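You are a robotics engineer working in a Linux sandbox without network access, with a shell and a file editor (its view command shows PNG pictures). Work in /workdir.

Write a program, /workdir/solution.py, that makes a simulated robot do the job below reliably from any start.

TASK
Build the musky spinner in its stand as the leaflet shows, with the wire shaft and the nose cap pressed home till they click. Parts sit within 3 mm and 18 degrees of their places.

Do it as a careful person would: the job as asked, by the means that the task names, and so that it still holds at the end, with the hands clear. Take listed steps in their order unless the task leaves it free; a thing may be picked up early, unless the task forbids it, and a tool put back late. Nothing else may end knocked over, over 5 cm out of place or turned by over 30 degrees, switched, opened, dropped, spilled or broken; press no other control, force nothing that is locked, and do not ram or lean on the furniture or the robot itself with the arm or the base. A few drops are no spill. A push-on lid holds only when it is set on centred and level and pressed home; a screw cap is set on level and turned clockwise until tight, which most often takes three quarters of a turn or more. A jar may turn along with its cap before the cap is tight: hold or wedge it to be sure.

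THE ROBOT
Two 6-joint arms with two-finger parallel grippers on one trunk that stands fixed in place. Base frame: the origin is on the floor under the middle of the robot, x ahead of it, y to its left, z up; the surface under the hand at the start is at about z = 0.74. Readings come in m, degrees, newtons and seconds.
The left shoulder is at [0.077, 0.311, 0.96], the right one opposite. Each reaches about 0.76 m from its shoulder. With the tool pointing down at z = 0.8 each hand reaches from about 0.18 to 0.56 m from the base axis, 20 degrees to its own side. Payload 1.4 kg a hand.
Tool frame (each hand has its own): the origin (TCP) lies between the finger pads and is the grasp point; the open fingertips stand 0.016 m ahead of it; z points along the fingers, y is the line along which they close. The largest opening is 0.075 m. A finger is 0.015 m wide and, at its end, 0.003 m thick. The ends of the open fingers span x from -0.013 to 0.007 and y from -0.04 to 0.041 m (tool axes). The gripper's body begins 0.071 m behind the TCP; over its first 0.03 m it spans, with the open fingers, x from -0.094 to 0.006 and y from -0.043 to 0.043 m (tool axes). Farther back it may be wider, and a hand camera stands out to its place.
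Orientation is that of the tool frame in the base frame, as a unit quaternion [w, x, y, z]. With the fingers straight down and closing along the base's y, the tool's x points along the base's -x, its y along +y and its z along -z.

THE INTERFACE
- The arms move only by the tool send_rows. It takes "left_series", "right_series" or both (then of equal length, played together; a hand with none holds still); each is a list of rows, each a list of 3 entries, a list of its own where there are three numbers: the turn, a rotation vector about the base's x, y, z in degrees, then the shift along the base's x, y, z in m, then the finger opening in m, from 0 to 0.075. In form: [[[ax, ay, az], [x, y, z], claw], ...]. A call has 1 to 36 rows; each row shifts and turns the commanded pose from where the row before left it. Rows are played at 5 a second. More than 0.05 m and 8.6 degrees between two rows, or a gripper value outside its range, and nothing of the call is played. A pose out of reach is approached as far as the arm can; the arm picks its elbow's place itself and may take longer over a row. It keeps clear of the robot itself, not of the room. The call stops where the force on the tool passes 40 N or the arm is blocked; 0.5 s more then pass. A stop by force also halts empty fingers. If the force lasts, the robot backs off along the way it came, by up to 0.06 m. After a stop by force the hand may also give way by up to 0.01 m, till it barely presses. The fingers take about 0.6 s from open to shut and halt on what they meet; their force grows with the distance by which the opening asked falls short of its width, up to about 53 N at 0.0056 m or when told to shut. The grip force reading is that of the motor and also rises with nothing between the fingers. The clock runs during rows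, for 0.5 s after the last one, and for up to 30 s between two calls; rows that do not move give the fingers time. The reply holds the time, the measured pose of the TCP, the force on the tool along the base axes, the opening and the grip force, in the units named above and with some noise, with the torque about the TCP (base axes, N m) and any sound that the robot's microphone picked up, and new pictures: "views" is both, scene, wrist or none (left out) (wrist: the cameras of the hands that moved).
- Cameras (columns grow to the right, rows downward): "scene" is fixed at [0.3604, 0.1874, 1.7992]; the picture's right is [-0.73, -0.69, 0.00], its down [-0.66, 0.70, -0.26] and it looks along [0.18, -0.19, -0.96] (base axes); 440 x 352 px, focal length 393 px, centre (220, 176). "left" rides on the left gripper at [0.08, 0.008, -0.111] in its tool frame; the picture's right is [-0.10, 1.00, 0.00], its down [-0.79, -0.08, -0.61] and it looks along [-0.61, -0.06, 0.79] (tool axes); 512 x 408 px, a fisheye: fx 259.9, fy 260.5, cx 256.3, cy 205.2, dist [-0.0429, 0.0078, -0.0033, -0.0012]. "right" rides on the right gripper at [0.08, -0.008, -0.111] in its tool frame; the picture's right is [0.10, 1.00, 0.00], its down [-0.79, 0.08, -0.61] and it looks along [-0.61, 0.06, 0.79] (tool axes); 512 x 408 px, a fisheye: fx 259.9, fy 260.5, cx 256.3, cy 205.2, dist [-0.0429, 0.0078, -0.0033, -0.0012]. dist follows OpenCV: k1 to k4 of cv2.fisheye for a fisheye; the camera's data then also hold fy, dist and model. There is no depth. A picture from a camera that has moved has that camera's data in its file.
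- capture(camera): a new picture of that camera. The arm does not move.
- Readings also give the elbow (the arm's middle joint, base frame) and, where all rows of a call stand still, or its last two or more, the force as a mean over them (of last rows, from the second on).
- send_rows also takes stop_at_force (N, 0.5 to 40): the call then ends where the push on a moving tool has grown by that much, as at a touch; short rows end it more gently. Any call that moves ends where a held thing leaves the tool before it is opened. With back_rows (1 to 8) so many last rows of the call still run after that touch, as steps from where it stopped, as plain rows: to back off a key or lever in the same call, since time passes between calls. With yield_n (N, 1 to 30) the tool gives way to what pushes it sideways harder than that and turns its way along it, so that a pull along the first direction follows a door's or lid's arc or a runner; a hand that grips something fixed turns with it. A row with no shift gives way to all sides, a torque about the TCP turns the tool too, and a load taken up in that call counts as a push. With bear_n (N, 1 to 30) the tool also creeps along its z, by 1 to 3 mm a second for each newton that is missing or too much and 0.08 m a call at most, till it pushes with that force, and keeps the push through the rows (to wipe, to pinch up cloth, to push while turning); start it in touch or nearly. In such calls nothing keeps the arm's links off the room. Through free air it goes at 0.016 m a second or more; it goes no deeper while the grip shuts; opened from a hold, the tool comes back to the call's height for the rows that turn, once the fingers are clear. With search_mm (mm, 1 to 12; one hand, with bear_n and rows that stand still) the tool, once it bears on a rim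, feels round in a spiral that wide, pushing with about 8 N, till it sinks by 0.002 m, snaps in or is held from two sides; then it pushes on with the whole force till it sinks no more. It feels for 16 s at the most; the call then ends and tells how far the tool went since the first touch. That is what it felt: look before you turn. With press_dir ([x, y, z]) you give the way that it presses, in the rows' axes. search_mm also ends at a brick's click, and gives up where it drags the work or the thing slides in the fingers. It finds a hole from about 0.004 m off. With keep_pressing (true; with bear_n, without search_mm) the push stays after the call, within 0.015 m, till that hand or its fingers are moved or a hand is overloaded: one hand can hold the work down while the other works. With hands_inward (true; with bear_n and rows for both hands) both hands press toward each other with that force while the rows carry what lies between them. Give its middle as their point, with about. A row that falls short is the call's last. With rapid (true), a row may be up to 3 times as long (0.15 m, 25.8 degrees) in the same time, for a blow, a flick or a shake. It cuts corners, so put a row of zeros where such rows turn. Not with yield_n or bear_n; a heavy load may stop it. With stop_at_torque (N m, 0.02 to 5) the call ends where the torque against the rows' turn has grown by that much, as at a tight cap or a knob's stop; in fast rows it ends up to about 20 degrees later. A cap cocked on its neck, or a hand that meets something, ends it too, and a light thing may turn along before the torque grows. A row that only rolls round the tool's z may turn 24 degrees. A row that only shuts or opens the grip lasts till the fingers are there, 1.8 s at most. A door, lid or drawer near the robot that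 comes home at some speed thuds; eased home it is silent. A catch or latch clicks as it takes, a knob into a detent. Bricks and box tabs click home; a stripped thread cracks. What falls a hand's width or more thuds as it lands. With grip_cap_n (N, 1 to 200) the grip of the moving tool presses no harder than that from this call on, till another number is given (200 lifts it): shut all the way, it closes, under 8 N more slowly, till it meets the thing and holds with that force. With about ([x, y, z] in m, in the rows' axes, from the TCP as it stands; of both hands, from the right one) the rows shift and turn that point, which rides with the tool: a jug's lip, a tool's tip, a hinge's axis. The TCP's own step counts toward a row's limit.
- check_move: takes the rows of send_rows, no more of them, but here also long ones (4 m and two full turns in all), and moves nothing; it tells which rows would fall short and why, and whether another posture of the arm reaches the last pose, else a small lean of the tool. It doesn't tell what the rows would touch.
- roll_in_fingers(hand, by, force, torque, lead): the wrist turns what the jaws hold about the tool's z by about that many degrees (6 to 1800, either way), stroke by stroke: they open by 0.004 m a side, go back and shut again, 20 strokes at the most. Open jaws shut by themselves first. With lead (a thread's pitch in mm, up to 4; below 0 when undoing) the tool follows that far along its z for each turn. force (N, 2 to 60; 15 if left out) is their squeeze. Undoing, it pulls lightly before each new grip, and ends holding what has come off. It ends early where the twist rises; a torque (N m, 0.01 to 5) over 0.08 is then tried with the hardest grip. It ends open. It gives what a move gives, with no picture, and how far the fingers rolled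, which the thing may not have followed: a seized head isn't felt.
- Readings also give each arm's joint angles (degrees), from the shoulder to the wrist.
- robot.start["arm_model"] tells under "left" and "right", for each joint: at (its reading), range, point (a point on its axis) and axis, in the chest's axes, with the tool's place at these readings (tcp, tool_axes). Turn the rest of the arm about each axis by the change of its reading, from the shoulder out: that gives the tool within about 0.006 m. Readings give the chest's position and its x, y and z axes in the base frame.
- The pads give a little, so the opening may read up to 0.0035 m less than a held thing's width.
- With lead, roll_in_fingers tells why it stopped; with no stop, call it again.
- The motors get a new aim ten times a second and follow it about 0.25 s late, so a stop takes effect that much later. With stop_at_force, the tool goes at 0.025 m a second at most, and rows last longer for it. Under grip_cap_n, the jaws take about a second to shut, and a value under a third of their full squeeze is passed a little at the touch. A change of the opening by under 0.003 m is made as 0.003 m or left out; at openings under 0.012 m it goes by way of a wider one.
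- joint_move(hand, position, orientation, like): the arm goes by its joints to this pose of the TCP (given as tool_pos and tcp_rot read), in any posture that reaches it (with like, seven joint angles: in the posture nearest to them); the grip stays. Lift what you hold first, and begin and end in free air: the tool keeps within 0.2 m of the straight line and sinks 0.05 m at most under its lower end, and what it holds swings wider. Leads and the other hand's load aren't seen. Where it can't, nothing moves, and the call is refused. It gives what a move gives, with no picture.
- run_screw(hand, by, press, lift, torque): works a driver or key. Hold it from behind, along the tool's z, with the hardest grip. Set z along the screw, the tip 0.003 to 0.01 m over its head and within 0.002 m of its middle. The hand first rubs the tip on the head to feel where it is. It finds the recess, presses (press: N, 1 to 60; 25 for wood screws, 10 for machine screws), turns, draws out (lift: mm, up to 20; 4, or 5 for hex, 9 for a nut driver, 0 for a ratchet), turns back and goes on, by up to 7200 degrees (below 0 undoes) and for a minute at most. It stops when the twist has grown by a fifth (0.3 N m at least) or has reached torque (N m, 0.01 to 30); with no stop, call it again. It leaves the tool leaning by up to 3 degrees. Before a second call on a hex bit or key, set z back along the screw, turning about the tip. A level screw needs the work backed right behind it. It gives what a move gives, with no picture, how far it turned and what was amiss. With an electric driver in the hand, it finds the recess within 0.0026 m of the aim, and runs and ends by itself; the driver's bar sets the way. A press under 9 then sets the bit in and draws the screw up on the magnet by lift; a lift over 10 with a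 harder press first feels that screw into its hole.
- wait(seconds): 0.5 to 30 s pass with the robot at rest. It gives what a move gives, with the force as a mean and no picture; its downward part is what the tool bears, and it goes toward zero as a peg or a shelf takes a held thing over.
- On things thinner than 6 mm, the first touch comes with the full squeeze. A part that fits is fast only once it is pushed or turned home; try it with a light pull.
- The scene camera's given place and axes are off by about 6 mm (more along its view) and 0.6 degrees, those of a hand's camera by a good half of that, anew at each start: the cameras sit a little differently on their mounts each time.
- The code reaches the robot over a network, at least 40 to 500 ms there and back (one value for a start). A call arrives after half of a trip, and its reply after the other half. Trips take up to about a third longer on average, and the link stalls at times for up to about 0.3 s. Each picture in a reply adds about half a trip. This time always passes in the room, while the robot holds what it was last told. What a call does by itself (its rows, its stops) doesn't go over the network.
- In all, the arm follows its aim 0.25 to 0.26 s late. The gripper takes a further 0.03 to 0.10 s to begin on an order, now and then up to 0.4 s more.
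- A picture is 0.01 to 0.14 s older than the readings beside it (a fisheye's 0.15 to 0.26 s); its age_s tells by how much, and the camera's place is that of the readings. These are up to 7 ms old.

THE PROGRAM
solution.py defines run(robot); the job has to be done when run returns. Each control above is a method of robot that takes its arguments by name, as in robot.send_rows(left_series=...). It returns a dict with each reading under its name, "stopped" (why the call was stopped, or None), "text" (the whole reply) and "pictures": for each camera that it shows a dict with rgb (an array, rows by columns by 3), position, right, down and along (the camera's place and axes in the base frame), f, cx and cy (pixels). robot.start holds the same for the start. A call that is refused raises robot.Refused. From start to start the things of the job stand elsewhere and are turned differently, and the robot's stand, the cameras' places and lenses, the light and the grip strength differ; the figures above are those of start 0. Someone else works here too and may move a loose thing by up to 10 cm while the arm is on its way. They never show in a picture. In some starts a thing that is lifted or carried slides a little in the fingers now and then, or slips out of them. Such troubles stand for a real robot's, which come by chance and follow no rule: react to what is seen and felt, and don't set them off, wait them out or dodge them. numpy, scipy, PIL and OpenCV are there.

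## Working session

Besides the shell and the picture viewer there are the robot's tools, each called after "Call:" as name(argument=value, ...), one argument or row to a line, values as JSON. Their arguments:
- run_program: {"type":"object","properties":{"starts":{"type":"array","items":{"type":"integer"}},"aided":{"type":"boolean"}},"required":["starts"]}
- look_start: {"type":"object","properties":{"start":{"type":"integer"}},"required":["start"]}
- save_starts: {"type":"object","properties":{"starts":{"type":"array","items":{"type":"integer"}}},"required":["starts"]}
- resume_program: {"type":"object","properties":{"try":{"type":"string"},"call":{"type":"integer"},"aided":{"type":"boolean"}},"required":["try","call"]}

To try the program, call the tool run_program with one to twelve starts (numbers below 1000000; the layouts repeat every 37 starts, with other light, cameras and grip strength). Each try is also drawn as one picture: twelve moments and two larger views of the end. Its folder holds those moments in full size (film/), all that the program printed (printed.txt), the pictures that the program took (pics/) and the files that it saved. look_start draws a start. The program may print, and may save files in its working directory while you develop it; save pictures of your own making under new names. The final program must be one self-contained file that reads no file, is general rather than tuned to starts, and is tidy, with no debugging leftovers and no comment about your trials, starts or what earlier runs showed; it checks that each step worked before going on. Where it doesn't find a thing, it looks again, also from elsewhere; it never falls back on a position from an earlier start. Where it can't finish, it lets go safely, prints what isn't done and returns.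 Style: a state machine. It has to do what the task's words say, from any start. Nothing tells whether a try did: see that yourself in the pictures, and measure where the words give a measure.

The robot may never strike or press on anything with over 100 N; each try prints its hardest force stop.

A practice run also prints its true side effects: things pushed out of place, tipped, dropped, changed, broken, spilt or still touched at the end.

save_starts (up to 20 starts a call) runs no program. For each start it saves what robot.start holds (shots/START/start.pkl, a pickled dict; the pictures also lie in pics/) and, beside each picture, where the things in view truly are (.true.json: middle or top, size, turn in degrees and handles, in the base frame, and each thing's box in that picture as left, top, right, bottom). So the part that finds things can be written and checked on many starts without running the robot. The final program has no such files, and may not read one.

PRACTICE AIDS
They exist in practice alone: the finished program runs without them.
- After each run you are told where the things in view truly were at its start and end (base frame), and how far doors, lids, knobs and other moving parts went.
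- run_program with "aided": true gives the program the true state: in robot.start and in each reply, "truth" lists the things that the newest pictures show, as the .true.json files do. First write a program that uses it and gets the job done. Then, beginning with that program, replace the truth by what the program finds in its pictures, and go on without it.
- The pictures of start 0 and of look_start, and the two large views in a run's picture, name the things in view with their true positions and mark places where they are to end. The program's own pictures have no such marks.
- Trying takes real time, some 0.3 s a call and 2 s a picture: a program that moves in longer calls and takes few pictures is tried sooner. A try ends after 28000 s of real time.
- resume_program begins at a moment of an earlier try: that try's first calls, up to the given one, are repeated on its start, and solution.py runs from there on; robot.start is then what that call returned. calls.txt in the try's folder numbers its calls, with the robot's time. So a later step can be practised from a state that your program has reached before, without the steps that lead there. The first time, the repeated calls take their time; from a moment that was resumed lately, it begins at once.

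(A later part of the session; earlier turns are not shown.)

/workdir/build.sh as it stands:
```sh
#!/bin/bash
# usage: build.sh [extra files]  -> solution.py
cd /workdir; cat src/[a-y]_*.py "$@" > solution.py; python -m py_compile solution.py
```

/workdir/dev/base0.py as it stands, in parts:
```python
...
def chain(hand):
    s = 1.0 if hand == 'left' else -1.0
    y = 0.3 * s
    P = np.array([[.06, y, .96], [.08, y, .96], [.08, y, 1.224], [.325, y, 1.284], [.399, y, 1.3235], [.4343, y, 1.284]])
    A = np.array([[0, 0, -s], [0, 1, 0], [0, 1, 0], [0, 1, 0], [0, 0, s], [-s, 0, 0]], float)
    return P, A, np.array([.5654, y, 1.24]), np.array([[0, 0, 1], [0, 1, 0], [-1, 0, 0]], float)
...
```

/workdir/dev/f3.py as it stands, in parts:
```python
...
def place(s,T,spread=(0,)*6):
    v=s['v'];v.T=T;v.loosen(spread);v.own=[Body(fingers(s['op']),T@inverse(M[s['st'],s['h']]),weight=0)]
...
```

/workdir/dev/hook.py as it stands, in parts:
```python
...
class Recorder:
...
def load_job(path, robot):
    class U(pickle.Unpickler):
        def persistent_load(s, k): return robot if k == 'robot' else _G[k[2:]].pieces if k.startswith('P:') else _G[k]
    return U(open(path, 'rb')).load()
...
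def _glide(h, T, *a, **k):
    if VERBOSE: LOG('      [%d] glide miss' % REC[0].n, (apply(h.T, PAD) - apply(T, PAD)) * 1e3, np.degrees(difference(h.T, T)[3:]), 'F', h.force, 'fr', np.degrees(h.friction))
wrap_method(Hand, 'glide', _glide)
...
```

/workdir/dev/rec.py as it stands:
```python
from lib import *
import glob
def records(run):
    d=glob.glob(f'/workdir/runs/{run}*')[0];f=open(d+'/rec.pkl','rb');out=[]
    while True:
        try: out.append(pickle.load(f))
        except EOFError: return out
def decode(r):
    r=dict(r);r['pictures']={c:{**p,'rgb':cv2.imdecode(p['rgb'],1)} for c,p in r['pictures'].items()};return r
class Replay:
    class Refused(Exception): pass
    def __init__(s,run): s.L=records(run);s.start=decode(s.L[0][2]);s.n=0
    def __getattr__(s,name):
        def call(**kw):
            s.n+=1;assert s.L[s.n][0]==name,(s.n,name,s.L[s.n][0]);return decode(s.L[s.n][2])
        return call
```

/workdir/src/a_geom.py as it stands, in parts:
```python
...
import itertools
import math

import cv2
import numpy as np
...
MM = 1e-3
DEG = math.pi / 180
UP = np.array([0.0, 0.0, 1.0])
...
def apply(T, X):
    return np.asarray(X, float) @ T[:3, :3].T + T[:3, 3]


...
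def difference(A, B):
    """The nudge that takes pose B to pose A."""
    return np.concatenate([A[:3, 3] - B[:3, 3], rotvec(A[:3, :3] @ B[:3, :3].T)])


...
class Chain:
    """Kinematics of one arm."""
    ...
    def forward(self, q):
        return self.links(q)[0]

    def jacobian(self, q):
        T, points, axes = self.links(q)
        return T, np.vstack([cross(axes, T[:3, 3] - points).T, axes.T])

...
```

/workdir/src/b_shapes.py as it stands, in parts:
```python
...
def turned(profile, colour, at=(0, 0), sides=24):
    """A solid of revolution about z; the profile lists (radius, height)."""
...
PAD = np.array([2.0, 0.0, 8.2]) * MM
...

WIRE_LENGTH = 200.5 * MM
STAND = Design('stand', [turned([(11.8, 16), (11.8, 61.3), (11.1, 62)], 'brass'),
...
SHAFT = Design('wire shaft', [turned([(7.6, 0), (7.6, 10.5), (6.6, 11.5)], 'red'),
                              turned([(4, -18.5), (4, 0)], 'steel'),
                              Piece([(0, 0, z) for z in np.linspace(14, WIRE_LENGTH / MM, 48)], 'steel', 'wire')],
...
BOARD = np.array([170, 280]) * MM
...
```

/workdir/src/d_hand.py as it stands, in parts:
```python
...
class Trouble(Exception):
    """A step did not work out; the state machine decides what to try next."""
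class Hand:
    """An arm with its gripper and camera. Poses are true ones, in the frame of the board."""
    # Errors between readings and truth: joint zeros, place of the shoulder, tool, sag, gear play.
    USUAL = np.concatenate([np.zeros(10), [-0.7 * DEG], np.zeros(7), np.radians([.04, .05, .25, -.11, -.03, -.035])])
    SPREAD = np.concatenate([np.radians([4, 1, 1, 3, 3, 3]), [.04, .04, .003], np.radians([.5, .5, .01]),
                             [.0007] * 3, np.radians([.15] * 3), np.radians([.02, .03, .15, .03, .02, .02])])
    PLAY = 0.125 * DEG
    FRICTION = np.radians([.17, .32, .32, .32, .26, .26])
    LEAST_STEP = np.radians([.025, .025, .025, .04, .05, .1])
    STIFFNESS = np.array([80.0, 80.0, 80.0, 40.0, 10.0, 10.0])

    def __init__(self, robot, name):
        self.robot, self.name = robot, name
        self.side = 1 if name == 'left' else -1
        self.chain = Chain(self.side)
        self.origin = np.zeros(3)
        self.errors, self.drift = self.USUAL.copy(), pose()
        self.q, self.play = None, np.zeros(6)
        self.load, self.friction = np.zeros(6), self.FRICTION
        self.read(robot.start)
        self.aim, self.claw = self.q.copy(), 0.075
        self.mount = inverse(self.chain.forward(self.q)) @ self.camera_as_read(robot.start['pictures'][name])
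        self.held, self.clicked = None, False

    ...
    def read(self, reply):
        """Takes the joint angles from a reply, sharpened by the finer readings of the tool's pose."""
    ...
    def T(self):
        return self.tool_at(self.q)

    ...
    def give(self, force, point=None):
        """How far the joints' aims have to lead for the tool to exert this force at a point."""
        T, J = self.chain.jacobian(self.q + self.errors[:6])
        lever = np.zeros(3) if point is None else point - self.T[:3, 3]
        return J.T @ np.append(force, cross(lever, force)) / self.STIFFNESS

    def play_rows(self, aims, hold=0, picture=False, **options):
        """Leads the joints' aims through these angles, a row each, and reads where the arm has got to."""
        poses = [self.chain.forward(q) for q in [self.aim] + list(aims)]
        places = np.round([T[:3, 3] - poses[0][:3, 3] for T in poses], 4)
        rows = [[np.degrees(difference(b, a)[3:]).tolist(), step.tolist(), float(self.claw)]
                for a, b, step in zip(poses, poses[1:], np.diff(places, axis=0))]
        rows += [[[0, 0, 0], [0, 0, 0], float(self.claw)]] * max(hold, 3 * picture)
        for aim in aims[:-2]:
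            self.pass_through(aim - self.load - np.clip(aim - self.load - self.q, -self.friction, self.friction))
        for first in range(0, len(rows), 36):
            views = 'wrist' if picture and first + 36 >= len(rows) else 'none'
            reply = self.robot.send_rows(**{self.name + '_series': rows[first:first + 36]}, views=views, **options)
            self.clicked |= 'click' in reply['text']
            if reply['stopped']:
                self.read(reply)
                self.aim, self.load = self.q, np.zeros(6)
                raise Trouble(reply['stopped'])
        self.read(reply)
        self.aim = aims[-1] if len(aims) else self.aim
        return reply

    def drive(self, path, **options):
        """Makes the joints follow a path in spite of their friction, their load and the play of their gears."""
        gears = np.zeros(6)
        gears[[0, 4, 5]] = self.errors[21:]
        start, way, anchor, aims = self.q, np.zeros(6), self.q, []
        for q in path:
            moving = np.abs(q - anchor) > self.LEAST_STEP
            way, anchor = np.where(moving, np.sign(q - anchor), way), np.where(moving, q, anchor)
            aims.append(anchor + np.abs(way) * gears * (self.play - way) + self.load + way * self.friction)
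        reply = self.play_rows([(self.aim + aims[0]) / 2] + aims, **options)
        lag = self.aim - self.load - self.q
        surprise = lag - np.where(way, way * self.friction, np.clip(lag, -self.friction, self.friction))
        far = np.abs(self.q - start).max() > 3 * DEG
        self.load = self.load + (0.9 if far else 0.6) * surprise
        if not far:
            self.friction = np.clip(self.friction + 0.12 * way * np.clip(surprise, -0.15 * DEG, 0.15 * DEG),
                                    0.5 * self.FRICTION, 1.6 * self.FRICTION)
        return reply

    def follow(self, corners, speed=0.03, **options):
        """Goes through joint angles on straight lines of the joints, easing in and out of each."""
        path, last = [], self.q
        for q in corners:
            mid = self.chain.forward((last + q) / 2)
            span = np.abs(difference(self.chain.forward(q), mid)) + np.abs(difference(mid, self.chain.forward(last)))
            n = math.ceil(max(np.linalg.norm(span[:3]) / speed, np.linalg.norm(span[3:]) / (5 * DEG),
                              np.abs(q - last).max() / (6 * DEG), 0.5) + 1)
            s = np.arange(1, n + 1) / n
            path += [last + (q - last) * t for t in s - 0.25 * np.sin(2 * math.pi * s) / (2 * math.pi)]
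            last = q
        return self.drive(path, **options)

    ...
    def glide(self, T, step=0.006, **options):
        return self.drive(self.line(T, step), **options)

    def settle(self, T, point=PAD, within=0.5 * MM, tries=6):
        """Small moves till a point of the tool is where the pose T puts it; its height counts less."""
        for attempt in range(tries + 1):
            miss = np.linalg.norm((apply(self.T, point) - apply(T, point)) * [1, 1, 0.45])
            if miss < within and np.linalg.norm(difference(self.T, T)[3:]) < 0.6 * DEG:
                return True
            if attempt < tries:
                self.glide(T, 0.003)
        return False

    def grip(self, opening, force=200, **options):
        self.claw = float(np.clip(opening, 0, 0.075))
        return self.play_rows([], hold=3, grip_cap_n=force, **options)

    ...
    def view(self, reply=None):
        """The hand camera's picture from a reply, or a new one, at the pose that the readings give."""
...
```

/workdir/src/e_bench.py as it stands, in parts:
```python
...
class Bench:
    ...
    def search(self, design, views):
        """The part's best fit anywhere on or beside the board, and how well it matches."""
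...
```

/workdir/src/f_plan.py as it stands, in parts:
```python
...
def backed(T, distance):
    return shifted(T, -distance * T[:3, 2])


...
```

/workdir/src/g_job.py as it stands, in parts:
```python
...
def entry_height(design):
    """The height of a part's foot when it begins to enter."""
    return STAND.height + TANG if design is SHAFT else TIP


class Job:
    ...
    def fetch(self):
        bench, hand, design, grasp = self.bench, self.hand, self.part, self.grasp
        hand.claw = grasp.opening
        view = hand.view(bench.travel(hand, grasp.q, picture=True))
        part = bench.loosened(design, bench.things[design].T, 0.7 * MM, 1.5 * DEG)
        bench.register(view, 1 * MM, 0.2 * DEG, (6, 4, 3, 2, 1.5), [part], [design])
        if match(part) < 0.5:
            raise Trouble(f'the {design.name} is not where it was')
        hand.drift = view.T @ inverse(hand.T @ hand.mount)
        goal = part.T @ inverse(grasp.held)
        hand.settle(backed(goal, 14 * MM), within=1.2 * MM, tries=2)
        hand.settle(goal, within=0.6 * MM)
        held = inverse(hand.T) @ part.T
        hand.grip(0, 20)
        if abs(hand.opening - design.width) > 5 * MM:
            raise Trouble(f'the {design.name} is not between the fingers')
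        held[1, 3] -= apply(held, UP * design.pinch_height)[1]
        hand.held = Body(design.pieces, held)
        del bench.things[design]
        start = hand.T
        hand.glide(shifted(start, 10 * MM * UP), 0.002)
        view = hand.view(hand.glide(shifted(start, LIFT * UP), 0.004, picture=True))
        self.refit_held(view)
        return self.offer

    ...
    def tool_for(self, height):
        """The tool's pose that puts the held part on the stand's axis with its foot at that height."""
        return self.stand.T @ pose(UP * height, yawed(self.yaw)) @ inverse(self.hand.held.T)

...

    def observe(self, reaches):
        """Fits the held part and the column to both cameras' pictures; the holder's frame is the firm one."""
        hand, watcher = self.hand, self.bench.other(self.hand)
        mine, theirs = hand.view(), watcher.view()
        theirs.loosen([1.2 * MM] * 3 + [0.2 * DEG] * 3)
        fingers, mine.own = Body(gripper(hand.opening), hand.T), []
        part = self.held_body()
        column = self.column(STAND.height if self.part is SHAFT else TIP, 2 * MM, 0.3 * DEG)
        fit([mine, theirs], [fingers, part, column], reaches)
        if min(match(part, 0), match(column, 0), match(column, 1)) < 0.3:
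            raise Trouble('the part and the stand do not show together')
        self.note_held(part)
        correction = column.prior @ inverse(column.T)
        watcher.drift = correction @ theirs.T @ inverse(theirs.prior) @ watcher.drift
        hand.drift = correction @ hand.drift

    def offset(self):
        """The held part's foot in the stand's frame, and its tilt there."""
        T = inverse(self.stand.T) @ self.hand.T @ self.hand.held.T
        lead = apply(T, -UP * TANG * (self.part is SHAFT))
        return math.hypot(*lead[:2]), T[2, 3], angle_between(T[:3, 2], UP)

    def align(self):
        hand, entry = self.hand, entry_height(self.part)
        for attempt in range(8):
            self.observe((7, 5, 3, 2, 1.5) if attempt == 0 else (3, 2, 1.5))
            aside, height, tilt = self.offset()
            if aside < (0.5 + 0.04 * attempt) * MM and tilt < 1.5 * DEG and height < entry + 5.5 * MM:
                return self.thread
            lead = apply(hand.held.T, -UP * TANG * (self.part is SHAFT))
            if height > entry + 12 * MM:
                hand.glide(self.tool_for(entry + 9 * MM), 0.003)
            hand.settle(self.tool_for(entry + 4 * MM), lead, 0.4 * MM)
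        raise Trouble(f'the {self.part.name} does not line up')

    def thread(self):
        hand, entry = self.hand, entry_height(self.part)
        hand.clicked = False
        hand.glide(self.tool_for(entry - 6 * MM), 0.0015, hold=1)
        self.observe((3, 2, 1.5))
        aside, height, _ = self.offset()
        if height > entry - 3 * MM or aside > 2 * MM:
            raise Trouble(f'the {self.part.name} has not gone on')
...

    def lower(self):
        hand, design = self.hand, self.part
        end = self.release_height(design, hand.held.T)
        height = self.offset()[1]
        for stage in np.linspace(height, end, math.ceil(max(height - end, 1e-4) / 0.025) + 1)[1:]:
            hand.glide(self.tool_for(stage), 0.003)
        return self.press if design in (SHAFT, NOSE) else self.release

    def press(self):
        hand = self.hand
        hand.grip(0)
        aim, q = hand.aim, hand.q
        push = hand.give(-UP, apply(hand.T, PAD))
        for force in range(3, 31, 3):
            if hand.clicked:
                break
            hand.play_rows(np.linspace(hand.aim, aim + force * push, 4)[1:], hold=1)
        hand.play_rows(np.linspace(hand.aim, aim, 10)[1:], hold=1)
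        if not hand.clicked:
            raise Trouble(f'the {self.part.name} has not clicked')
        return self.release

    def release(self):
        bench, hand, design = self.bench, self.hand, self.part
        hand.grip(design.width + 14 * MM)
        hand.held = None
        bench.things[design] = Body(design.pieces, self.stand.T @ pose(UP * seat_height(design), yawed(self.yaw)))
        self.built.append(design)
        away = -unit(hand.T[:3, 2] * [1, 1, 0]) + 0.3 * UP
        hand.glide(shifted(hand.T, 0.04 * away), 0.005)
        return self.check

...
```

Call:
resume_program(
  try="014_start0",
  call=86,
)

```text
start 0: the program ran to its end; ended at 230 s after 9 calls; force stops 2, the hardest at 40 N; side effects: sp board is still touched; sp shaft is still touched; picture: runs/016_start0/film.png
truly, at the start (base frame, m): wire stand middle [0.464, 0.029, 0.78], turned 106.0 degrees; silicone skirt middle [0.463, 0.35, 0.773], turned 39.0 degrees; bullet weight middle [0.45, 0.201, 0.774], turned -87.0 degrees; glass bead middle [0.455, -0.059, 0.769], turned -87.0 degrees; brass body middle [0.466, 0.272, 0.776], turned -87.0 degrees; glass bead middle [0.459, -0.129, 0.769], turned -87.0 degrees; large twin spoon middle [0.712, -0.172, 0.77], turned 167.0 degrees; glass bead middle [0.525, -0.055, 0.769], turned -87.0 degrees; glass bead middle [0.529, -0.125, 0.769], turned -87.0 degrees; small twin spoon middle [0.492, 0.128, 0.76], turned -110.0 degrees; wire shaft middle [0.63, 0.206, 0.865], turned -87.0 degrees; nose cap middle [0.53, 0.216, 0.776], turned -87.0 degrees; teal t-shirt middle [0.526, 0.514, 0.779], its own corners (two of the hem, then the upper outer ends) [[0.521, 0.434, 0.746], [0.503, 0.509, 0.745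], [0.624, 0.531, 0.745], [0.453, 0.453, 0.747]], the middle of its top edge [0.579, 0.606, 0.746], 17% lying open; shallow basket middle [0.536, 0.505, 0.78], turned 0.0 degrees; folded teal t-shirt middle [0.532, -0.352, 0.792], turned -90.0 degrees; spinner kit board middle [0.548, 0.076, 0.77], turned -87.0 degrees
truly, at the end (base frame, m): wire stand middle [0.516, -0.007, 0.78], turned 108.0 degrees; silicone skirt middle [0.5, 0.315, 0.773], turned 42.0 degrees; bullet weight middle [0.494, 0.166, 0.774], turned -84.0 degrees; glass bead middle [0.509, -0.094, 0.769], turned -85.0 degrees; brass body middle [0.507, 0.238, 0.776], turned -84.0 degrees; glass bead middle [0.515, -0.163, 0.769], turned -85.0 degrees; large twin spoon middle [0.713, -0.246, 0.754], turned -175.0 degrees; glass bead middle [0.578, -0.087, 0.769], turned -85.0 degrees; glass bead middle [0.585, -0.157, 0.769], turned -85.0 degrees; small twin spoon middle [0.538, 0.095, 0.76], turned -107.0 degrees; wire shaft middle [0.516, -0.007, 0.903], turned -115.0 degrees; nose cap middle [0.572, 0.184, 0.776], turned -84.0 degrees; spinner kit board middle [0.596, 0.045, 0.77], turned -85.0 degrees; folded teal t-shirt middle [0.532, -0.352, 0.792], turned -90.0 degrees; folded teal t-shirt middle [0.539, -0.353, 0.75], turned -91.0 degrees; folded teal t-shirt middle [0.537, -0.357, 0.771], turned -89.0 degrees
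{'bear_n': 12, 'press_dir': [0, 0, -1]} t 213.5 [-86.38 -44.8   69.9 ] F [-10.9   6.7  12.3] q [ 33.29  28.36 129.19 -38.3   85.61  -3.19] []
{} t 214.6 [-86.28 -44.85  70.  ] F [-9.7  7.4 12.3] q [ 33.29  28.36 129.18 -38.33  85.61  -3.2 ] []
{'bear_n': 30, 'press_dir': [0, 0, -1]} t 222.6 [-48.06 -75.02  62.09] F [-10.9   7.8  17. ] q [ 33.32  43.58 126.61 -67.51  85.28  -2.71] ['heard: snap']
{} t 223.7 [-48.01 -75.08  62.11] F [-11.3   6.5  16.8] q [ 33.33  43.59 126.59 -67.51  85.28  -2.71] []
{'bear_n': 30, 'press_dir': [0, 0, -1], 'keep_pressing': True} t 226.1 [-36.79 -83.86  67.98] F [-1.3  1.2  7.3] q [ 33.18  47.6  124.5  -74.89  85.19  -2.72] ['stops so far: 1, the hardest at 40 N', 'stopped in row 9 (left hand): the force on the tool passed its limit at 40 N (the readings are from after the stop); the commanded pose is now the measured one']
{} t 227.2 [-36.77 -83.84  67.92] F [-1.5  1.8  5.6] q [ 33.17  47.61 124.5  -74.89  85.21  -2.69] ['stops so far: 1, the hardest at 40 N']
{'bear_n': 30, 'press_dir': [0, 0, -1]} t 229.0 [-36.73 -83.82  67.99] F [-1.1  0.5  2.6] q [ 33.08  47.6  124.5  -74.88  85.21  -2.72] ['stops so far: 2, the hardest at 40 N', 'stopped in row 6 (left hand): the force on the tool passed its limit at 40 N (the readings are from after the stop); the commanded pose is now the measured one']
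{} t 230.1 [-36.65 -83.84  68.17] F [-1.8  0.3  3.5] q [ 33.08  47.6  124.49 -74.92  85.22  -2.71] ['stops so far: 2, the hardest at 40 N']
```

```bash
cd /workdir
sed -i 's/STIFFNESS = np.array(\[80.0, 80.0, 80.0, 40.0, 10.0, 10.0\])/STIFFNESS = np.array([80.0, 80.0, 80.0, 10.0, 10.0, 10.0])/' src/d_hand.py
cat > dev/t5.py <<'EOF'
def run(robot):
    R = REC[0] = Recorder(robot); R.n=86
    job, name = load_job(glob.glob('/workdir/runs/014*/states/086_press*.pkl')[0], R); h=job.hand
    h.grip(0)
    aim=h.aim;push=h.give(-UP,apply(h.T,PAD))
    try:
      for f in range(2,36,2):
        h.play_rows(np.linspace(h.aim,aim+f*push,3)[1:],hold=1)
        d=difference(h.chain.forward(h.aim),h.chain.forward(h.q))
        print(f,apply(h.T,PAD)*1e3,'F',h.force,'q',np.degrees(h.q[1:4]),'lag %.0f %.0f'%(np.linalg.norm(d[:3])*1e3,np.linalg.norm(d[3:])/DEG),[l for l in R.last['text'].split('\n') if l.startswith('heard')])
    except Trouble as e: print(f,e,apply(h.T,PAD)*1e3,h.force)
EOF
./build.sh dev/hook.py dev/t5.py
```

```text
(no output)
```

Call:
resume_program(
  try="014_start0",
  call=86,
)

```text
start 0: the program ran to its end; ended at 219 s after 8 calls; force stops 0; side effects: sp shaft is still touched; picture: runs/017_start0/film.png
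truly, at the start (base frame, m): wire stand middle [0.464, 0.029, 0.78], turned 106.0 degrees; silicone skirt middle [0.463, 0.35, 0.773], turned 39.0 degrees; bullet weight middle [0.45, 0.201, 0.774], turned -87.0 degrees; glass bead middle [0.455, -0.059, 0.769], turned -87.0 degrees; brass body middle [0.466, 0.272, 0.776], turned -87.0 degrees; glass bead middle [0.459, -0.129, 0.769], turned -87.0 degrees; large twin spoon middle [0.712, -0.172, 0.77], turned 167.0 degrees; glass bead middle [0.525, -0.055, 0.769], turned -87.0 degrees; glass bead middle [0.529, -0.125, 0.769], turned -87.0 degrees; small twin spoon middle [0.492, 0.128, 0.76], turned -110.0 degrees; wire shaft middle [0.63, 0.206, 0.865], turned -87.0 degrees; nose cap middle [0.53, 0.216, 0.776], turned -87.0 degrees; teal t-shirt middle [0.526, 0.514, 0.779], its own corners (two of the hem, then the upper outer ends) [[0.521, 0.434, 0.746], [0.503, 0.509, 0.745], [0.624, 0.531, 0.745], [0.453, 0.453, 0.747]], the middle of its top edge [0.579, 0.606, 0.746], 17% lying open; shallow basket middle [0.536, 0.505, 0.78], turned 0.0 degrees; folded teal t-shirt middle [0.532, -0.352, 0.792], turned -90.0 degrees; spinner kit board middle [0.548, 0.076, 0.77], turned -87.0 degrees
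truly, at the end (base frame, m): wire stand middle [0.464, 0.029, 0.78], turned 106.0 degrees; silicone skirt middle [0.463, 0.35, 0.773], turned 39.0 degrees; bullet weight middle [0.45, 0.201, 0.774], turned -87.0 degrees; glass bead middle [0.455, -0.059, 0.769], turned -87.0 degrees; brass body middle [0.466, 0.272, 0.776], turned -87.0 degrees; glass bead middle [0.459, -0.129, 0.769], turned -87.0 degrees; large twin spoon middle [0.709, -0.235, 0.754], turned -179.0 degrees; glass bead middle [0.525, -0.055, 0.769], turned -87.0 degrees; glass bead middle [0.529, -0.125, 0.769], turned -87.0 degrees; small twin spoon middle [0.492, 0.128, 0.76], turned -110.0 degrees; wire shaft middle [0.465, 0.027, 0.905], turned -117.0 degrees; nose cap middle [0.53, 0.216, 0.776], turned -87.0 degrees; spinner kit board middle [0.548, 0.076, 0.77], turned -87.0 degrees; folded teal t-shirt middle [0.532, -0.352, 0.792], turned -90.0 degrees; folded teal t-shirt middle [0.539, -0.353, 0.75], turned -91.0 degrees; folded teal t-shirt middle [0.537, -0.357, 0.771], turned -89.0 degrees
2 [-88.39 -43.51  71.49] F [-0.9  0.   1.8] q [ 27.32 127.84 -33.78] lag 21 4 []
4 [-88.95 -43.3   70.76] F [ 1.8 -1.1  3.5] q [ 27.36 127.92 -33.79] lag 38 7 []
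6 [-89.27 -43.07  70.27] F [ 2.8 -0.8  4.2] q [ 27.37 127.93 -33.68] lag 55 10 []
8 [-89.58 -42.98  69.33] F [ 1.2 -0.6  5.8] q [ 27.48 127.9  -33.61] lag 72 13 []
10 [-90.32 -42.34  67.99] F [ 1.2 -0.6  8.3] q [ 27.56 128.04 -33.62] lag 88 16 []
12 [-91.07 -41.88  66.91] F [ 0.8 -0.8 10.4] q [ 27.59 128.01 -33.3 ] lag 104 19 []
14 stopped in row 3 (left hand): the arm was blocked; the commanded pose is now the measured one [-87.76 -43.83  72.31] [0.4 0.9 0.5]
```

```bash
cd /workdir && cat > dev/t5.py <<'EOF'
def run(robot):
    R = REC[0] = Recorder(robot); R.n=86
    job, name = load_job(glob.glob('/workdir/runs/014*/states/086_press*.pkl')[0], R); h=job.hand
    h.grip(0)
    aim=h.aim;push=h.give(-UP,apply(h.T,PAD))
    for plan in ([(8,4),(16,2),(0,5)],[(8,4),(20,3),(0,5)],[(8,4),(24,4),(0,6)],[(8,4),(30,5),(0,8)],[(x,1) for x in range(2,30,2)]+[(0,8)]):
      try:
        for f,n in plan:
          t=R.t
          h.play_rows(np.linspace(h.aim,aim+f*push,n+1)[1:])
          d=difference(h.chain.forward(h.aim),h.chain.forward(h.q))
          print(f,'dt %.1f'%(R.t-t),apply(h.T,PAD)*1e3,'F',h.force,'q',np.degrees(h.q[1:4]),'lag %.0f %.0f'%(np.linalg.norm(d[:3])*1e3,np.linalg.norm(d[3:])/DEG),[l for l in R.last['text'].split('\n') if l.startswith('heard')])
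      except Trouble as e: print(f,e,apply(h.T,PAD)*1e3,h.force);aim=h.aim
EOF
./build.sh dev/hook.py dev/t5.py
```

```text
(no output)
```

Call:
resume_program(
  try="014_start0",
  call=86,
)

```text
start 0: the program ran to its end; ended at 233 s after 20 calls; force stops 1, the hardest at 40 N; side effects: sp stand is still touched; sp shaft is still touched; picture: runs/018_start0/film.png
truly, at the start (base frame, m): wire stand middle [0.464, 0.029, 0.78], turned 106.0 degrees; silicone skirt middle [0.463, 0.35, 0.773], turned 39.0 degrees; bullet weight middle [0.45, 0.201, 0.774], turned -87.0 degrees; glass bead middle [0.455, -0.059, 0.769], turned -87.0 degrees; brass body middle [0.466, 0.272, 0.776], turned -87.0 degrees; glass bead middle [0.459, -0.129, 0.769], turned -87.0 degrees; large twin spoon middle [0.712, -0.172, 0.77], turned 167.0 degrees; glass bead middle [0.525, -0.055, 0.769], turned -87.0 degrees; glass bead middle [0.529, -0.125, 0.769], turned -87.0 degrees; small twin spoon middle [0.492, 0.128, 0.76], turned -110.0 degrees; wire shaft middle [0.63, 0.206, 0.865], turned -87.0 degrees; nose cap middle [0.53, 0.216, 0.776], turned -87.0 degrees; teal t-shirt middle [0.526, 0.514, 0.779], its own corners (two of the hem, then the upper outer ends) [[0.521, 0.434, 0.746], [0.503, 0.509, 0.745], [0.624, 0.531, 0.745], [0.453, 0.453, 0.747]], the middle of its top edge [0.579, 0.606, 0.746], 17% lying open; shallow basket middle [0.536, 0.505, 0.78], turned 0.0 degrees; folded teal t-shirt middle [0.532, -0.352, 0.792], turned -90.0 degrees; spinner kit board middle [0.548, 0.076, 0.77], turned -87.0 degrees
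truly, at the end (base frame, m): wire stand middle [0.465, 0.028, 0.78], turned 106.0 degrees; silicone skirt middle [0.463, 0.35, 0.773], turned 39.0 degrees; bullet weight middle [0.451, 0.201, 0.774], turned -87.0 degrees; glass bead middle [0.455, -0.059, 0.769], turned -87.0 degrees; brass body middle [0.467, 0.272, 0.776], turned -87.0 degrees; glass bead middle [0.459, -0.129, 0.769], turned -87.0 degrees; large twin spoon middle [0.708, -0.234, 0.754], turned 179.0 degrees; glass bead middle [0.525, -0.055, 0.769], turned -87.0 degrees; glass bead middle [0.529, -0.125, 0.769], turned -87.0 degrees; small twin spoon middle [0.492, 0.128, 0.76], turned -110.0 degrees; wire shaft middle [0.465, 0.028, 0.903], turned -117.0 degrees; nose cap middle [0.53, 0.215, 0.776], turned -87.0 degrees; spinner kit board middle [0.548, 0.076, 0.77], turned -87.0 degrees; folded teal t-shirt middle [0.532, -0.352, 0.792], turned -90.0 degrees; folded teal t-shirt middle [0.539, -0.353, 0.75], turned -91.0 degrees; folded teal t-shirt middle [0.537, -0.357, 0.771], turned -89.0 degrees
8 dt 1.5 [-89.26 -42.52  69.33] F [ 1.1 -1.7  6.8] q [ 27.49 127.99 -33.79] lag 72 13 []
16 stopped in row 2 (left hand): the arm was blocked; the commanded pose is now the measured one [-87.78 -43.89  72.49] [ 0.1 -0.1  1.2]
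8 dt 1.6 [-89.65 -42.76  68.74] F [-0.1 -0.2  8.4] q [ 27.58 128.09 -34.01] lag 68 12 []
20 stopped in row 3 (left hand): the arm was blocked; the commanded pose is now the measured one [-88.32 -43.81  70.09] [-1.  2.  2.]
8 dt 1.5 [-89.52 -43.46  67.2 ] F [-5.6  4.2 14.8] q [ 27.92 127.81 -33.87] lag 69 12 []
24 stopped in row 4 (left hand): the arm was blocked; the commanded pose is now the measured one [-88.34 -44.46  69.47] [-2.9  3.3  5.5]
8 dt 1.5 [-89.69 -43.55  66.03] F [-7.5  5.6 15. ] q [ 28.07 127.45 -33.19] lag 68 12 []
30 stopped in row 5 (left hand): the force on the tool passed its limit at 40 N (the readings are from after the stop); the commanded pose is now the measured one [-88.76 -45.15  67.99] [-9.9  7.4 15.8]
2 dt 0.9 [-88.88 -45.05  67.82] F [-8.3  5.5 11.3] q [ 27.98 127.01 -32.72] lag 18 3 []
4 dt 0.9 [-89.09 -45.08  67.07] F [-9.   6.2 13.8] q [ 28.05 126.68 -32.03] lag 35 5 []
6 dt 0.9 [-89.16 -44.64  66.45] F [-7.   5.7 14.4] q [ 28.09 126.6  -31.78] lag 53 8 []
8 dt 0.9 [-89.71 -44.54  65.43] F [-7.9  6.4 17.3] q [ 28.18 126.5  -31.49] lag 69 11 []
10 dt 0.9 [-90.35 -44.08  64.24] F [-8.9  7.2 21.2] q [ 28.23 126.32 -30.9 ] lag 86 14 []
12 dt 0.9 [-91.09 -43.97  62.77] F [-9.4  7.8 23.3] q [ 28.38 126.32 -30.81] lag 102 17 []
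14 dt 0.9 [-92.7  -43.24  57.71] F [-8.6  7.8 25.2] q [ 28.97 126.2  -30.5 ] lag 115 20 []
16 dt 0.9 [-93.29 -43.31  57.03] F [-10.    7.   27.3] q [ 29.01 126.04 -30.07] lag 131 23 []
18 dt 0.9 [-93.54 -43.32  56.3 ] F [-11.2   7.5  29.1] q [ 29.1  125.84 -29.68] lag 148 25 []
20 dt 0.9 [-95.72 -41.98  53.53] F [-10.    7.9  32.8] q [ 29.19 126.11 -29.5 ] lag 161 28 []
22 stopped in row 1 (left hand): the arm was blocked (hand on something outside); the commanded pose is now the measured one [-88.95 -46.29  68.66] [-2.8  3.6  5.4]
```

```bash
cd /workdir/dev && cat > h5.py <<'EOF'
from rec import *
np.set_printoptions(formatter={'float':lambda x:'%6.1f'%x},linewidth=200)
ch=Chain(1);K=np.array([80,80,80,10,10,10.])
for run in sys.argv[1:]:
  for nm,kw,r in records(run)[1:]:
    if 'left_series' not in kw: continue
    q=np.radians(np.delete(r['left_joint angles'],2));W=np.r_[r['left_wrist_force'],r['left_torque']];T,J=ch.jacobian(q);tau=-J.T@W
    d=difference(ch.forward(q+tau/K),T)
    print(r['n'],len(kw['left_series']),'%.1f'%r['time'],'F',W[:3],'lag',np.degrees(tau/K)[1:4],'%.0f mm %.0f deg'%(np.linalg.norm(d[:3])*1e3,np.linalg.norm(d[3:])/DEG),[l[:60] for l in r['text'].split('\n') if l.startswith(('heard','stopped'))])
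EOF
python3 h5.py 016 018
```

```text
87 3 208.8 F [   1.1   -0.3    0.2] lag [   0.1    0.3    0.7] 7 mm 1 deg []
88 20 213.5 F [ -10.9    6.7   12.3] lag [   2.8   -0.5    0.7] 23 mm 3 deg []
89 2 214.6 F [  -9.7    7.4   12.3] lag [   2.9   -0.3    1.5] 28 mm 4 deg []
90 36 222.6 F [ -10.9    7.8   17.0] lag [   4.9    0.8   14.5] 111 mm 20 deg ['heard: snap']
91 2 223.7 F [ -11.3    6.5   16.8] lag [   4.8    0.9   14.5] 111 mm 20 deg []
92 36 226.1 F [  -1.3    1.2    7.3] lag [   1.2   -0.0   -1.9] 5 mm 1 deg ['stopped in row 9 (left hand): the force on the tool passed i']
93 2 227.2 F [  -1.5    1.8    5.6] lag [   1.2    0.1    1.0] 17 mm 2 deg []
94 36 229.0 F [  -1.1    0.5    2.6] lag [   0.5   -0.0    0.1] 5 mm 1 deg ['stopped in row 6 (left hand): the force on the tool passed i']
95 2 230.1 F [  -1.8    0.3    3.5] lag [   0.8    0.1    1.1] 14 mm 2 deg []
87 3 208.8 F [   1.1   -0.3    0.2] lag [   0.1    0.3    0.7] 7 mm 1 deg []
88 4 210.3 F [   1.1   -1.7    6.8] lag [   2.4    2.1    9.0] 75 mm 14 deg []
89 2 211.9 F [   0.1   -0.1    1.2] lag [   0.4    0.3    1.6] 13 mm 2 deg ['stopped in row 2 (left hand): the arm was blocked; the comma']
90 4 213.5 F [  -0.1   -0.2    8.4] lag [   2.8    2.0    8.9] 76 mm 14 deg []
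91 3 215.3 F [  -1.0    2.0    2.0] lag [   0.4   -0.1   -0.4] 5 mm 1 deg ['heard: snap', 'stopped in row 3 (left hand): the arm was blocked; the comma']
92 4 216.8 F [  -5.6    4.2   14.8] lag [   4.3    1.8    9.3] 87 mm 15 deg []
93 4 218.8 F [  -2.9    3.3    5.5] lag [   1.3    0.1    1.0] 17 mm 3 deg ['stopped in row 4 (left hand): the arm was blocked; the comma']
94 4 220.3 F [  -7.5    5.6   15.0] lag [   4.2    1.3    7.3] 73 mm 13 deg []
95 5 222.3 F [  -9.9    7.4   15.8] lag [   3.9    0.4    3.5] 50 mm 8 deg ['stopped in row 5 (left hand): the force on the tool passed i']
96 1 223.2 F [  -8.3    5.5   11.3] lag [   2.9    0.2    2.9] 37 mm 6 deg []
97 1 224.1 F [  -9.0    6.2   13.8] lag [   3.7    0.6    4.6] 53 mm 9 deg []
98 1 225.0 F [  -7.0    5.7   14.4] lag [   4.0    1.2    6.5] 68 mm 12 deg []
99 1 225.9 F [  -7.9    6.4   17.3] lag [   4.8    1.6    8.4] 86 mm 15 deg []
100 1 226.8 F [  -8.9    7.2   21.2] lag [   6.0    2.2   10.8] 108 mm 19 deg []
101 1 227.7 F [  -9.4    7.8   23.3] lag [   6.5    2.4   11.7] 118 mm 21 deg []
102 1 228.6 F [  -8.6    7.8   25.2] lag [   7.3    3.1   14.7] 141 mm 25 deg []
103 1 229.5 F [ -10.0    7.0   27.3] lag [   7.9    3.4   15.9] 152 mm 27 deg []
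104 1 230.4 F [ -11.2    7.5   29.1] lag [   8.4    3.5   16.7] 160 mm 29 deg []
105 1 231.3 F [ -10.0    7.9   32.8] lag [   9.5    4.4   20.1] 188 mm 34 deg []
106 1 232.8 F [  -2.8    3.6    5.4] lag [   1.3    0.1    0.3] 15 mm 3 deg ['stopped in row 1 (left hand): the arm was blocked (hand on s']
```

```bash
cd /workdir
python3 - <<'EOF'
import re
p='src/d_hand.py';s=open(p).read()
s=s.replace("""    FRICTION = np.radians([.17, .32, .32, .32, .26, .26])
    LEAST_STEP = np.radians([.025, .025, .025, .04, .05, .1])
""","""    FRICTION = np.radians([.1, .24, .14, .14, .06, .05])
""")
s=s.replace("self.load, self.friction = np.zeros(6), self.FRICTION","self.load, self.way = np.zeros(6), np.zeros(6)")
s=s.replace("""np.clip(aim - self.load - self.q, -self.friction, self.friction))""","""np.clip(aim - self.load - self.q, -self.FRICTION, self.FRICTION))""")
s=s.replace("""self.clicked |= 'click' in reply['text']""","""self.clicked |= re.search('heard:.*(snap|click)', reply['text']) is not None""")
a=s.index("    def drive(");b=s.index("    def follow(")
s=s[:a]+'''    def drive(self, path, **options):
        """Makes the joints follow a path, leading them by their load and their friction."""
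        start, aims = self.q, []
        for last, q in zip([start] + path, path):
            self.way = np.clip(self.way + (q - last) / (0.25 * DEG), -1, 1)
            aims.append(q + self.load + self.way * self.FRICTION)
        reply = self.play_rows(aims, **options)
        surprise = self.aim - self.q - self.load - self.way * self.FRICTION
        self.load = self.load + (0.9 if np.abs(self.q - start).max() > 5 * DEG else 0.55) * surprise
        return reply

'''+s[b:]
a=s.index("    def settle(");b=s.index("    def grip(")
s=s[:a]+'''    def settle(self, T, within=1 * MM, tries=3):
        """Goes to T, and corrects till the pads are that near to their place."""
        for _ in range(tries):
            self.glide(T, 0.003)
            if np.linalg.norm(apply(self.T, PAD) - apply(T, PAD)) < within:
                break

'''+s[b:]
open(p,'w').write(s)
p='src/a_geom.py';s=open(p).read();s=s.replace("import math\n","import math\nimport re\n");open(p,'w').write(s)
p='src/b_shapes.py';s=open(p).read();s=s.replace("turned([(4, -18.5), (4, 0)], 'steel'),","turned([(3.4, -12), (3.4, 0)], 'steel'), turned([(3.4, -18.5), (3.4, -12)], None),");s=s.replace("WIRE_LENGTH = 200.5 * MM","WIRE_LENGTH = 201 * MM");open(p,'w').write(s)
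p='src/g_job.py';s=open(p).read()
s=s.replace("""        hand.settle(backed(goal, 14 * MM), within=1.2 * MM, tries=2)
        hand.settle(goal, within=0.6 * MM)
""","""        hand.settle(backed(goal, 16 * MM), 2 * MM)
        hand.glide(backed(goal, 7 * MM), 0.003)
        hand.settle(goal)
""")
a=s.index("    def align(");b=s.index("    def lower(")
s=s[:a]+'''    def align(self):
        hand, entry = self.hand, entry_height(self.part)
        self.observe((7, 5, 3, 2, 1.5))
        for stage, gap in enumerate((12, 7, 4, 4, 4, 4, 4, 4)):
            self.observe((5, 3, 2, 1.5), hand.glide(self.tool_for(entry + gap * MM), 0.003, picture=True))
            aside, height, tilt = self.offset()
            if stage and aside < (0.7 + 0.08 * stage) * MM and tilt < 2 * DEG:
                return self.thread
        raise Trouble(f'the {self.part.name} does not line up')

    def thread(self):
        hand, entry = self.hand, entry_height(self.part)
        hand.clicked = False
        self.observe((5, 3, 2, 1.5), hand.glide(self.tool_for(entry - 6 * MM), 0.0015, picture=True))
        aside, height, _ = self.offset()
        if height > entry - 3 * MM or aside > 2.2 * MM:
            raise Trouble(f'the {self.part.name} has not gone on')
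        return self.lower

'''+s[b:]
s=s.replace("def observe(self, reaches):","def observe(self, reaches, reply=None):").replace("mine, theirs = hand.view(), watcher.view()","mine, theirs = hand.view(reply), watcher.view()")
a=s.index("    def press(");b=s.index("    def release(")
s=s[:a]+'''    def press(self):
        hand = self.hand
        hand.grip(0)
        rest, push = hand.aim, hand.give(-UP, apply(hand.T, PAD))
        for force in range(2, 34, 2):
            hand.play_rows([rest + force * push])
            if hand.clicked or hand.force[2] > 30:
                break
        hand.play_rows(np.linspace(hand.aim, rest, 9)[1:], hold=1)
        if not hand.clicked:
            raise Trouble(f'the {self.part.name} has not clicked')
        return self.release

'''+s[b:]
open(p,'w').write(s)
p='dev/hook.py';s=open(p).read()
s=s.replace(", 'fr', np.degrees(h.friction))",")")
open(p,'w').write(s)
EOF
./build.sh dev/hook.py
```

```text
(no output)
```

Call:
run_program(
  starts=[0],
)

```text
start 0: the program ran to its end; ended at 171 s after 60 calls; force stops 0; side effects: sp shaft is still touched; picture: runs/019_start0/film.png
truly, at the start (base frame, m): wire stand middle [0.464, 0.029, 0.78], turned 106.0 degrees; silicone skirt middle [0.463, 0.35, 0.773], turned 39.0 degrees; bullet weight middle [0.45, 0.201, 0.774], turned -87.0 degrees; glass bead middle [0.455, -0.059, 0.769], turned -87.0 degrees; brass body middle [0.466, 0.272, 0.776], turned -87.0 degrees; glass bead middle [0.459, -0.129, 0.769], turned -87.0 degrees; large twin spoon middle [0.712, -0.172, 0.77], turned 167.0 degrees; glass bead middle [0.525, -0.055, 0.769], turned -87.0 degrees; glass bead middle [0.529, -0.125, 0.769], turned -87.0 degrees; small twin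 spoon middle [0.492, 0.128, 0.76], turned -110.0 degrees; wire shaft middle [0.63, 0.206, 0.865], turned -87.0 degrees; nose cap middle [0.53, 0.216, 0.776], turned -87.0 degrees; teal t-shirt middle [0.526, 0.514, 0.779], its own corners (two of the hem, then the upper outer ends) [[0.521, 0.434, 0.746], [0.503, 0.509, 0.745], [0.624, 0.531, 0.745], [0.453, 0.453, 0.747]], the middle of its top edge [0.579, 0.606, 0.746], 17% lying open; shallow basket middle [0.536, 0.505, 0.78], turned 0.0 degrees; folded teal t-shirt middle [0.532, -0.352, 0.792], turned -90.0 degrees; spinner kit board middle [0.548, 0.076, 0.77], turned -87.0 degrees
truly, at the end (base frame, m): wire stand middle [0.464, 0.029, 0.78], turned 106.0 degrees; silicone skirt middle [0.463, 0.35, 0.773], turned 39.0 degrees; bullet weight middle [0.45, 0.201, 0.774], turned -87.0 degrees; glass bead middle [0.455, -0.059, 0.769], turned -87.0 degrees; brass body middle [0.467, 0.272, 0.776], turned -87.0 degrees; glass bead middle [0.459, -0.129, 0.769], turned -87.0 degrees; large twin spoon middle [0.708, -0.233, 0.754], turned -178.0 degrees; glass bead middle [0.525, -0.055, 0.769], turned -87.0 degrees; glass bead middle [0.529, -0.125, 0.769], turned -87.0 degrees; small twin spoon middle [0.492, 0.128, 0.76], turned -110.0 degrees; wire shaft middle [0.464, 0.029, 0.903], turned -117.0 degrees; nose cap middle [0.53, 0.216, 0.776], turned -87.0 degrees; spinner kit board middle [0.548, 0.076, 0.77], turned -87.0 degrees; folded teal t-shirt middle [0.532, -0.352, 0.792], turned -90.0 degrees; folded teal t-shirt middle [0.539, -0.353, 0.75], turned -91.0 degrees; folded teal t-shirt middle [0.537, -0.357, 0.771], turned -89.0 degrees

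  File "solution.py", line 1685, in g
    try: return f(self, *a, **k)
                ~^^^^^^^^^^^^^^^
  File "solution.py", line 754, in play_rows
    raise Trouble(reply['stopped'])
<run_path>.Trouble: stopped in row 1 (left hand): the arm was blocked; the commanded pose is now the measured one
```

```bash
cd /workdir && cut -c1-200 runs/019_start0/log.txt | head -48
```

```text
[0] t=0 cpu=1 survey  
[32] t=116 cpu=14 find  
[32] t=116 cpu=19 choose  
[32] t=116 cpu=20 fetch wire shaft left lean 58 cost 1.1 q [ 10.  41. 112. -33.  92.   0.]
   [33] register 231 [-0.38  1.53  0.92  0.04 -0.05  0.09] part 0.94(80) [-0.21 -0.26 -0.07  0.02 -0.01  0.  ]
      [34] glide miss [ 0.87  2.98 -0.39] [ 0.02 -0.09  0.33] F [-1.6  0.  -0.4]
      [35] glide miss [0.7  0.16 0.09] [-0.02 -0.26  0.01] F [0.  0.1 0.9]
      [36] glide miss [-0.17 -0.25  1.31] [-0.16 -0.1   0.12] F [-0.6 -0.3  1.3]
      [37] glide miss [ 0.27 -0.47 -0.07] [ 0.15 -0.03 -0.06] F [-2.6  0.6 -0.5]
      [39] glide miss [-0.33  0.14 -2.76] [ 0.17  0.32 -0.08] F [ 1.6  0.  -0.8]
      [40] glide miss [-0.84  0.32 -2.4 ] [ 0.1   0.39 -0.03] F [ 0.3  0.  -1.6]
   [40] held 0.78(85) [-0.05 -0.02  0.11  0.07 -0.47 -0.01] opening 14.7
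[40] t=143 cpu=21 offer wire shaft 
[42] t=151 cpu=21 align wire shaft 
   [44] observe foot [-1.19  1.33 99.1 ] tilt [-0.26  0.69] part 0.77(85)/0.58(19) [-0.06  0.06  0.02 -0.25 -0.21 -0.  ] col 0.72(149)/0.93(140) [ 0.76 -0.43  0.33  0.21  0.2   0.  ]
      [45] glide miss [ 0.55 -0.68  1.98] [-0.18  0.03 -0.18] F [-0.3  0.4  1.3]
   [46] observe foot [ 0.41 -1.01 95.01] tilt [-0.16  0.12] part 0.79(85)/0.68(19) [-0.1   0.12  0.04  0.1   0.08  0.  ] col 0.69(152)/0.95(138) [-0.13  0.46 -0.49  0.04  0.27  0.  ]
      [47] glide miss [-0.92 -0.66 -0.65] [ 0.06  0.   -0.09] F [-1.4  1.   0.2]
   [48] observe foot [-0.9  -0.12 87.22] tilt [-0.49  0.36] part 0.78(85)/0.79(19) [ 0.05 -0.08  0.02 -0.35 -0.32 -0.01] col 0.71(158)/0.91(136) [ 0.02 -0.64 -0.35  0.06  0.16  0.  ]
[48] t=156 cpu=22 thread wire shaft 
      [49] glide miss [-0.49  0.27 -0.46] [0.19 0.07 0.04] F [-2.6  1.3 -0.7]
   [50] observe foot [-1.26  0.26 73.69] tilt [-0.13 -0.02] part 0.85(81)/0.72(18) [ 0.12 -0.07 -0.02 -0.12 -0.18  0.01] col 0.72(172)/0.94(135) [ 0.9  -0.05  0.33  0.04  0.02  0.  ]
[50] t=160 cpu=22 lower wire shaft 
      [51] glide miss [-0.37 -0.14  1.22] [0.14 0.03 0.08] F [-1.   0.4  3. ]
[51] t=162 cpu=22 press wire shaft 
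      [52] press [-86.63 -44.17  72.63] F [-0.6  0.2  1.1] lag [ 0.12  0.53  0.01 -0.54  0.1   0.21] op 14.5
      [53] press [-86.77 -43.63  71.73] F [-1.1  1.1  3.1] lag [0.08 1.11 0.4  1.63 0.03 0.22] op 14.5
      [54] press [-87.3  -43.78  70.76] F [-1.5  1.2  6.9] lag [0.08 1.65 0.75 3.98 0.29 0.21] op 14.5
      [55] press [-87.49 -43.56  70.  ] F [-1.4  0.6  9. ] lag [0.09 2.23 1.22 6.03 0.32 0.22] op 14.5
      [56] press [-87.72 -43.47  69.27] F [-1.6  0.7  8.4] lag [0.01 2.81 1.74 8.   0.37 0.19] op 14.5
      [57] press [-88.74 -43.53  68.49] F [-2.   0.   8.6] lag [0.19 3.47 2.17 9.96 0.7  0.27] op 14.5
      [58] press [-89.31 -42.93  66.97] F [-1.1  0.8 12.5] lag [ 0.16  4.02  2.67 11.8   0.66  0.17] op 14.5
      [59] press [-89.65 -42.57  65.94] F [-2.3  0.9 14.8] lag [ 0.02  4.6   3.26 13.57  0.64  0.16] op 14.5
   [60] TEXT heard: snap
   [60] TEXT stopped in row 1 (left hand): the arm was blocked; the commanded pose is now the measured one
      [60] press [-87.17 -44.3   70.89] F [-2.   1.9  3.7] lag [0. 0. 0. 0. 0. 0.] op 14.5
Traceback (most recent call last):
  File "solution.py", line 1731, in run
    else: Job(R).run()
          ~~~~~~~~~~^^
  File "solution.py", line 1381, in run
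    state = self.advance(state)
  File "solution.py", line 1721, in advance
    return _advance(job, state)
  File "solution.py", line 1384, in advance
    return state()
  File "solution.py", line 1582, in press
    hand.play_rows([rest + force * push])
```

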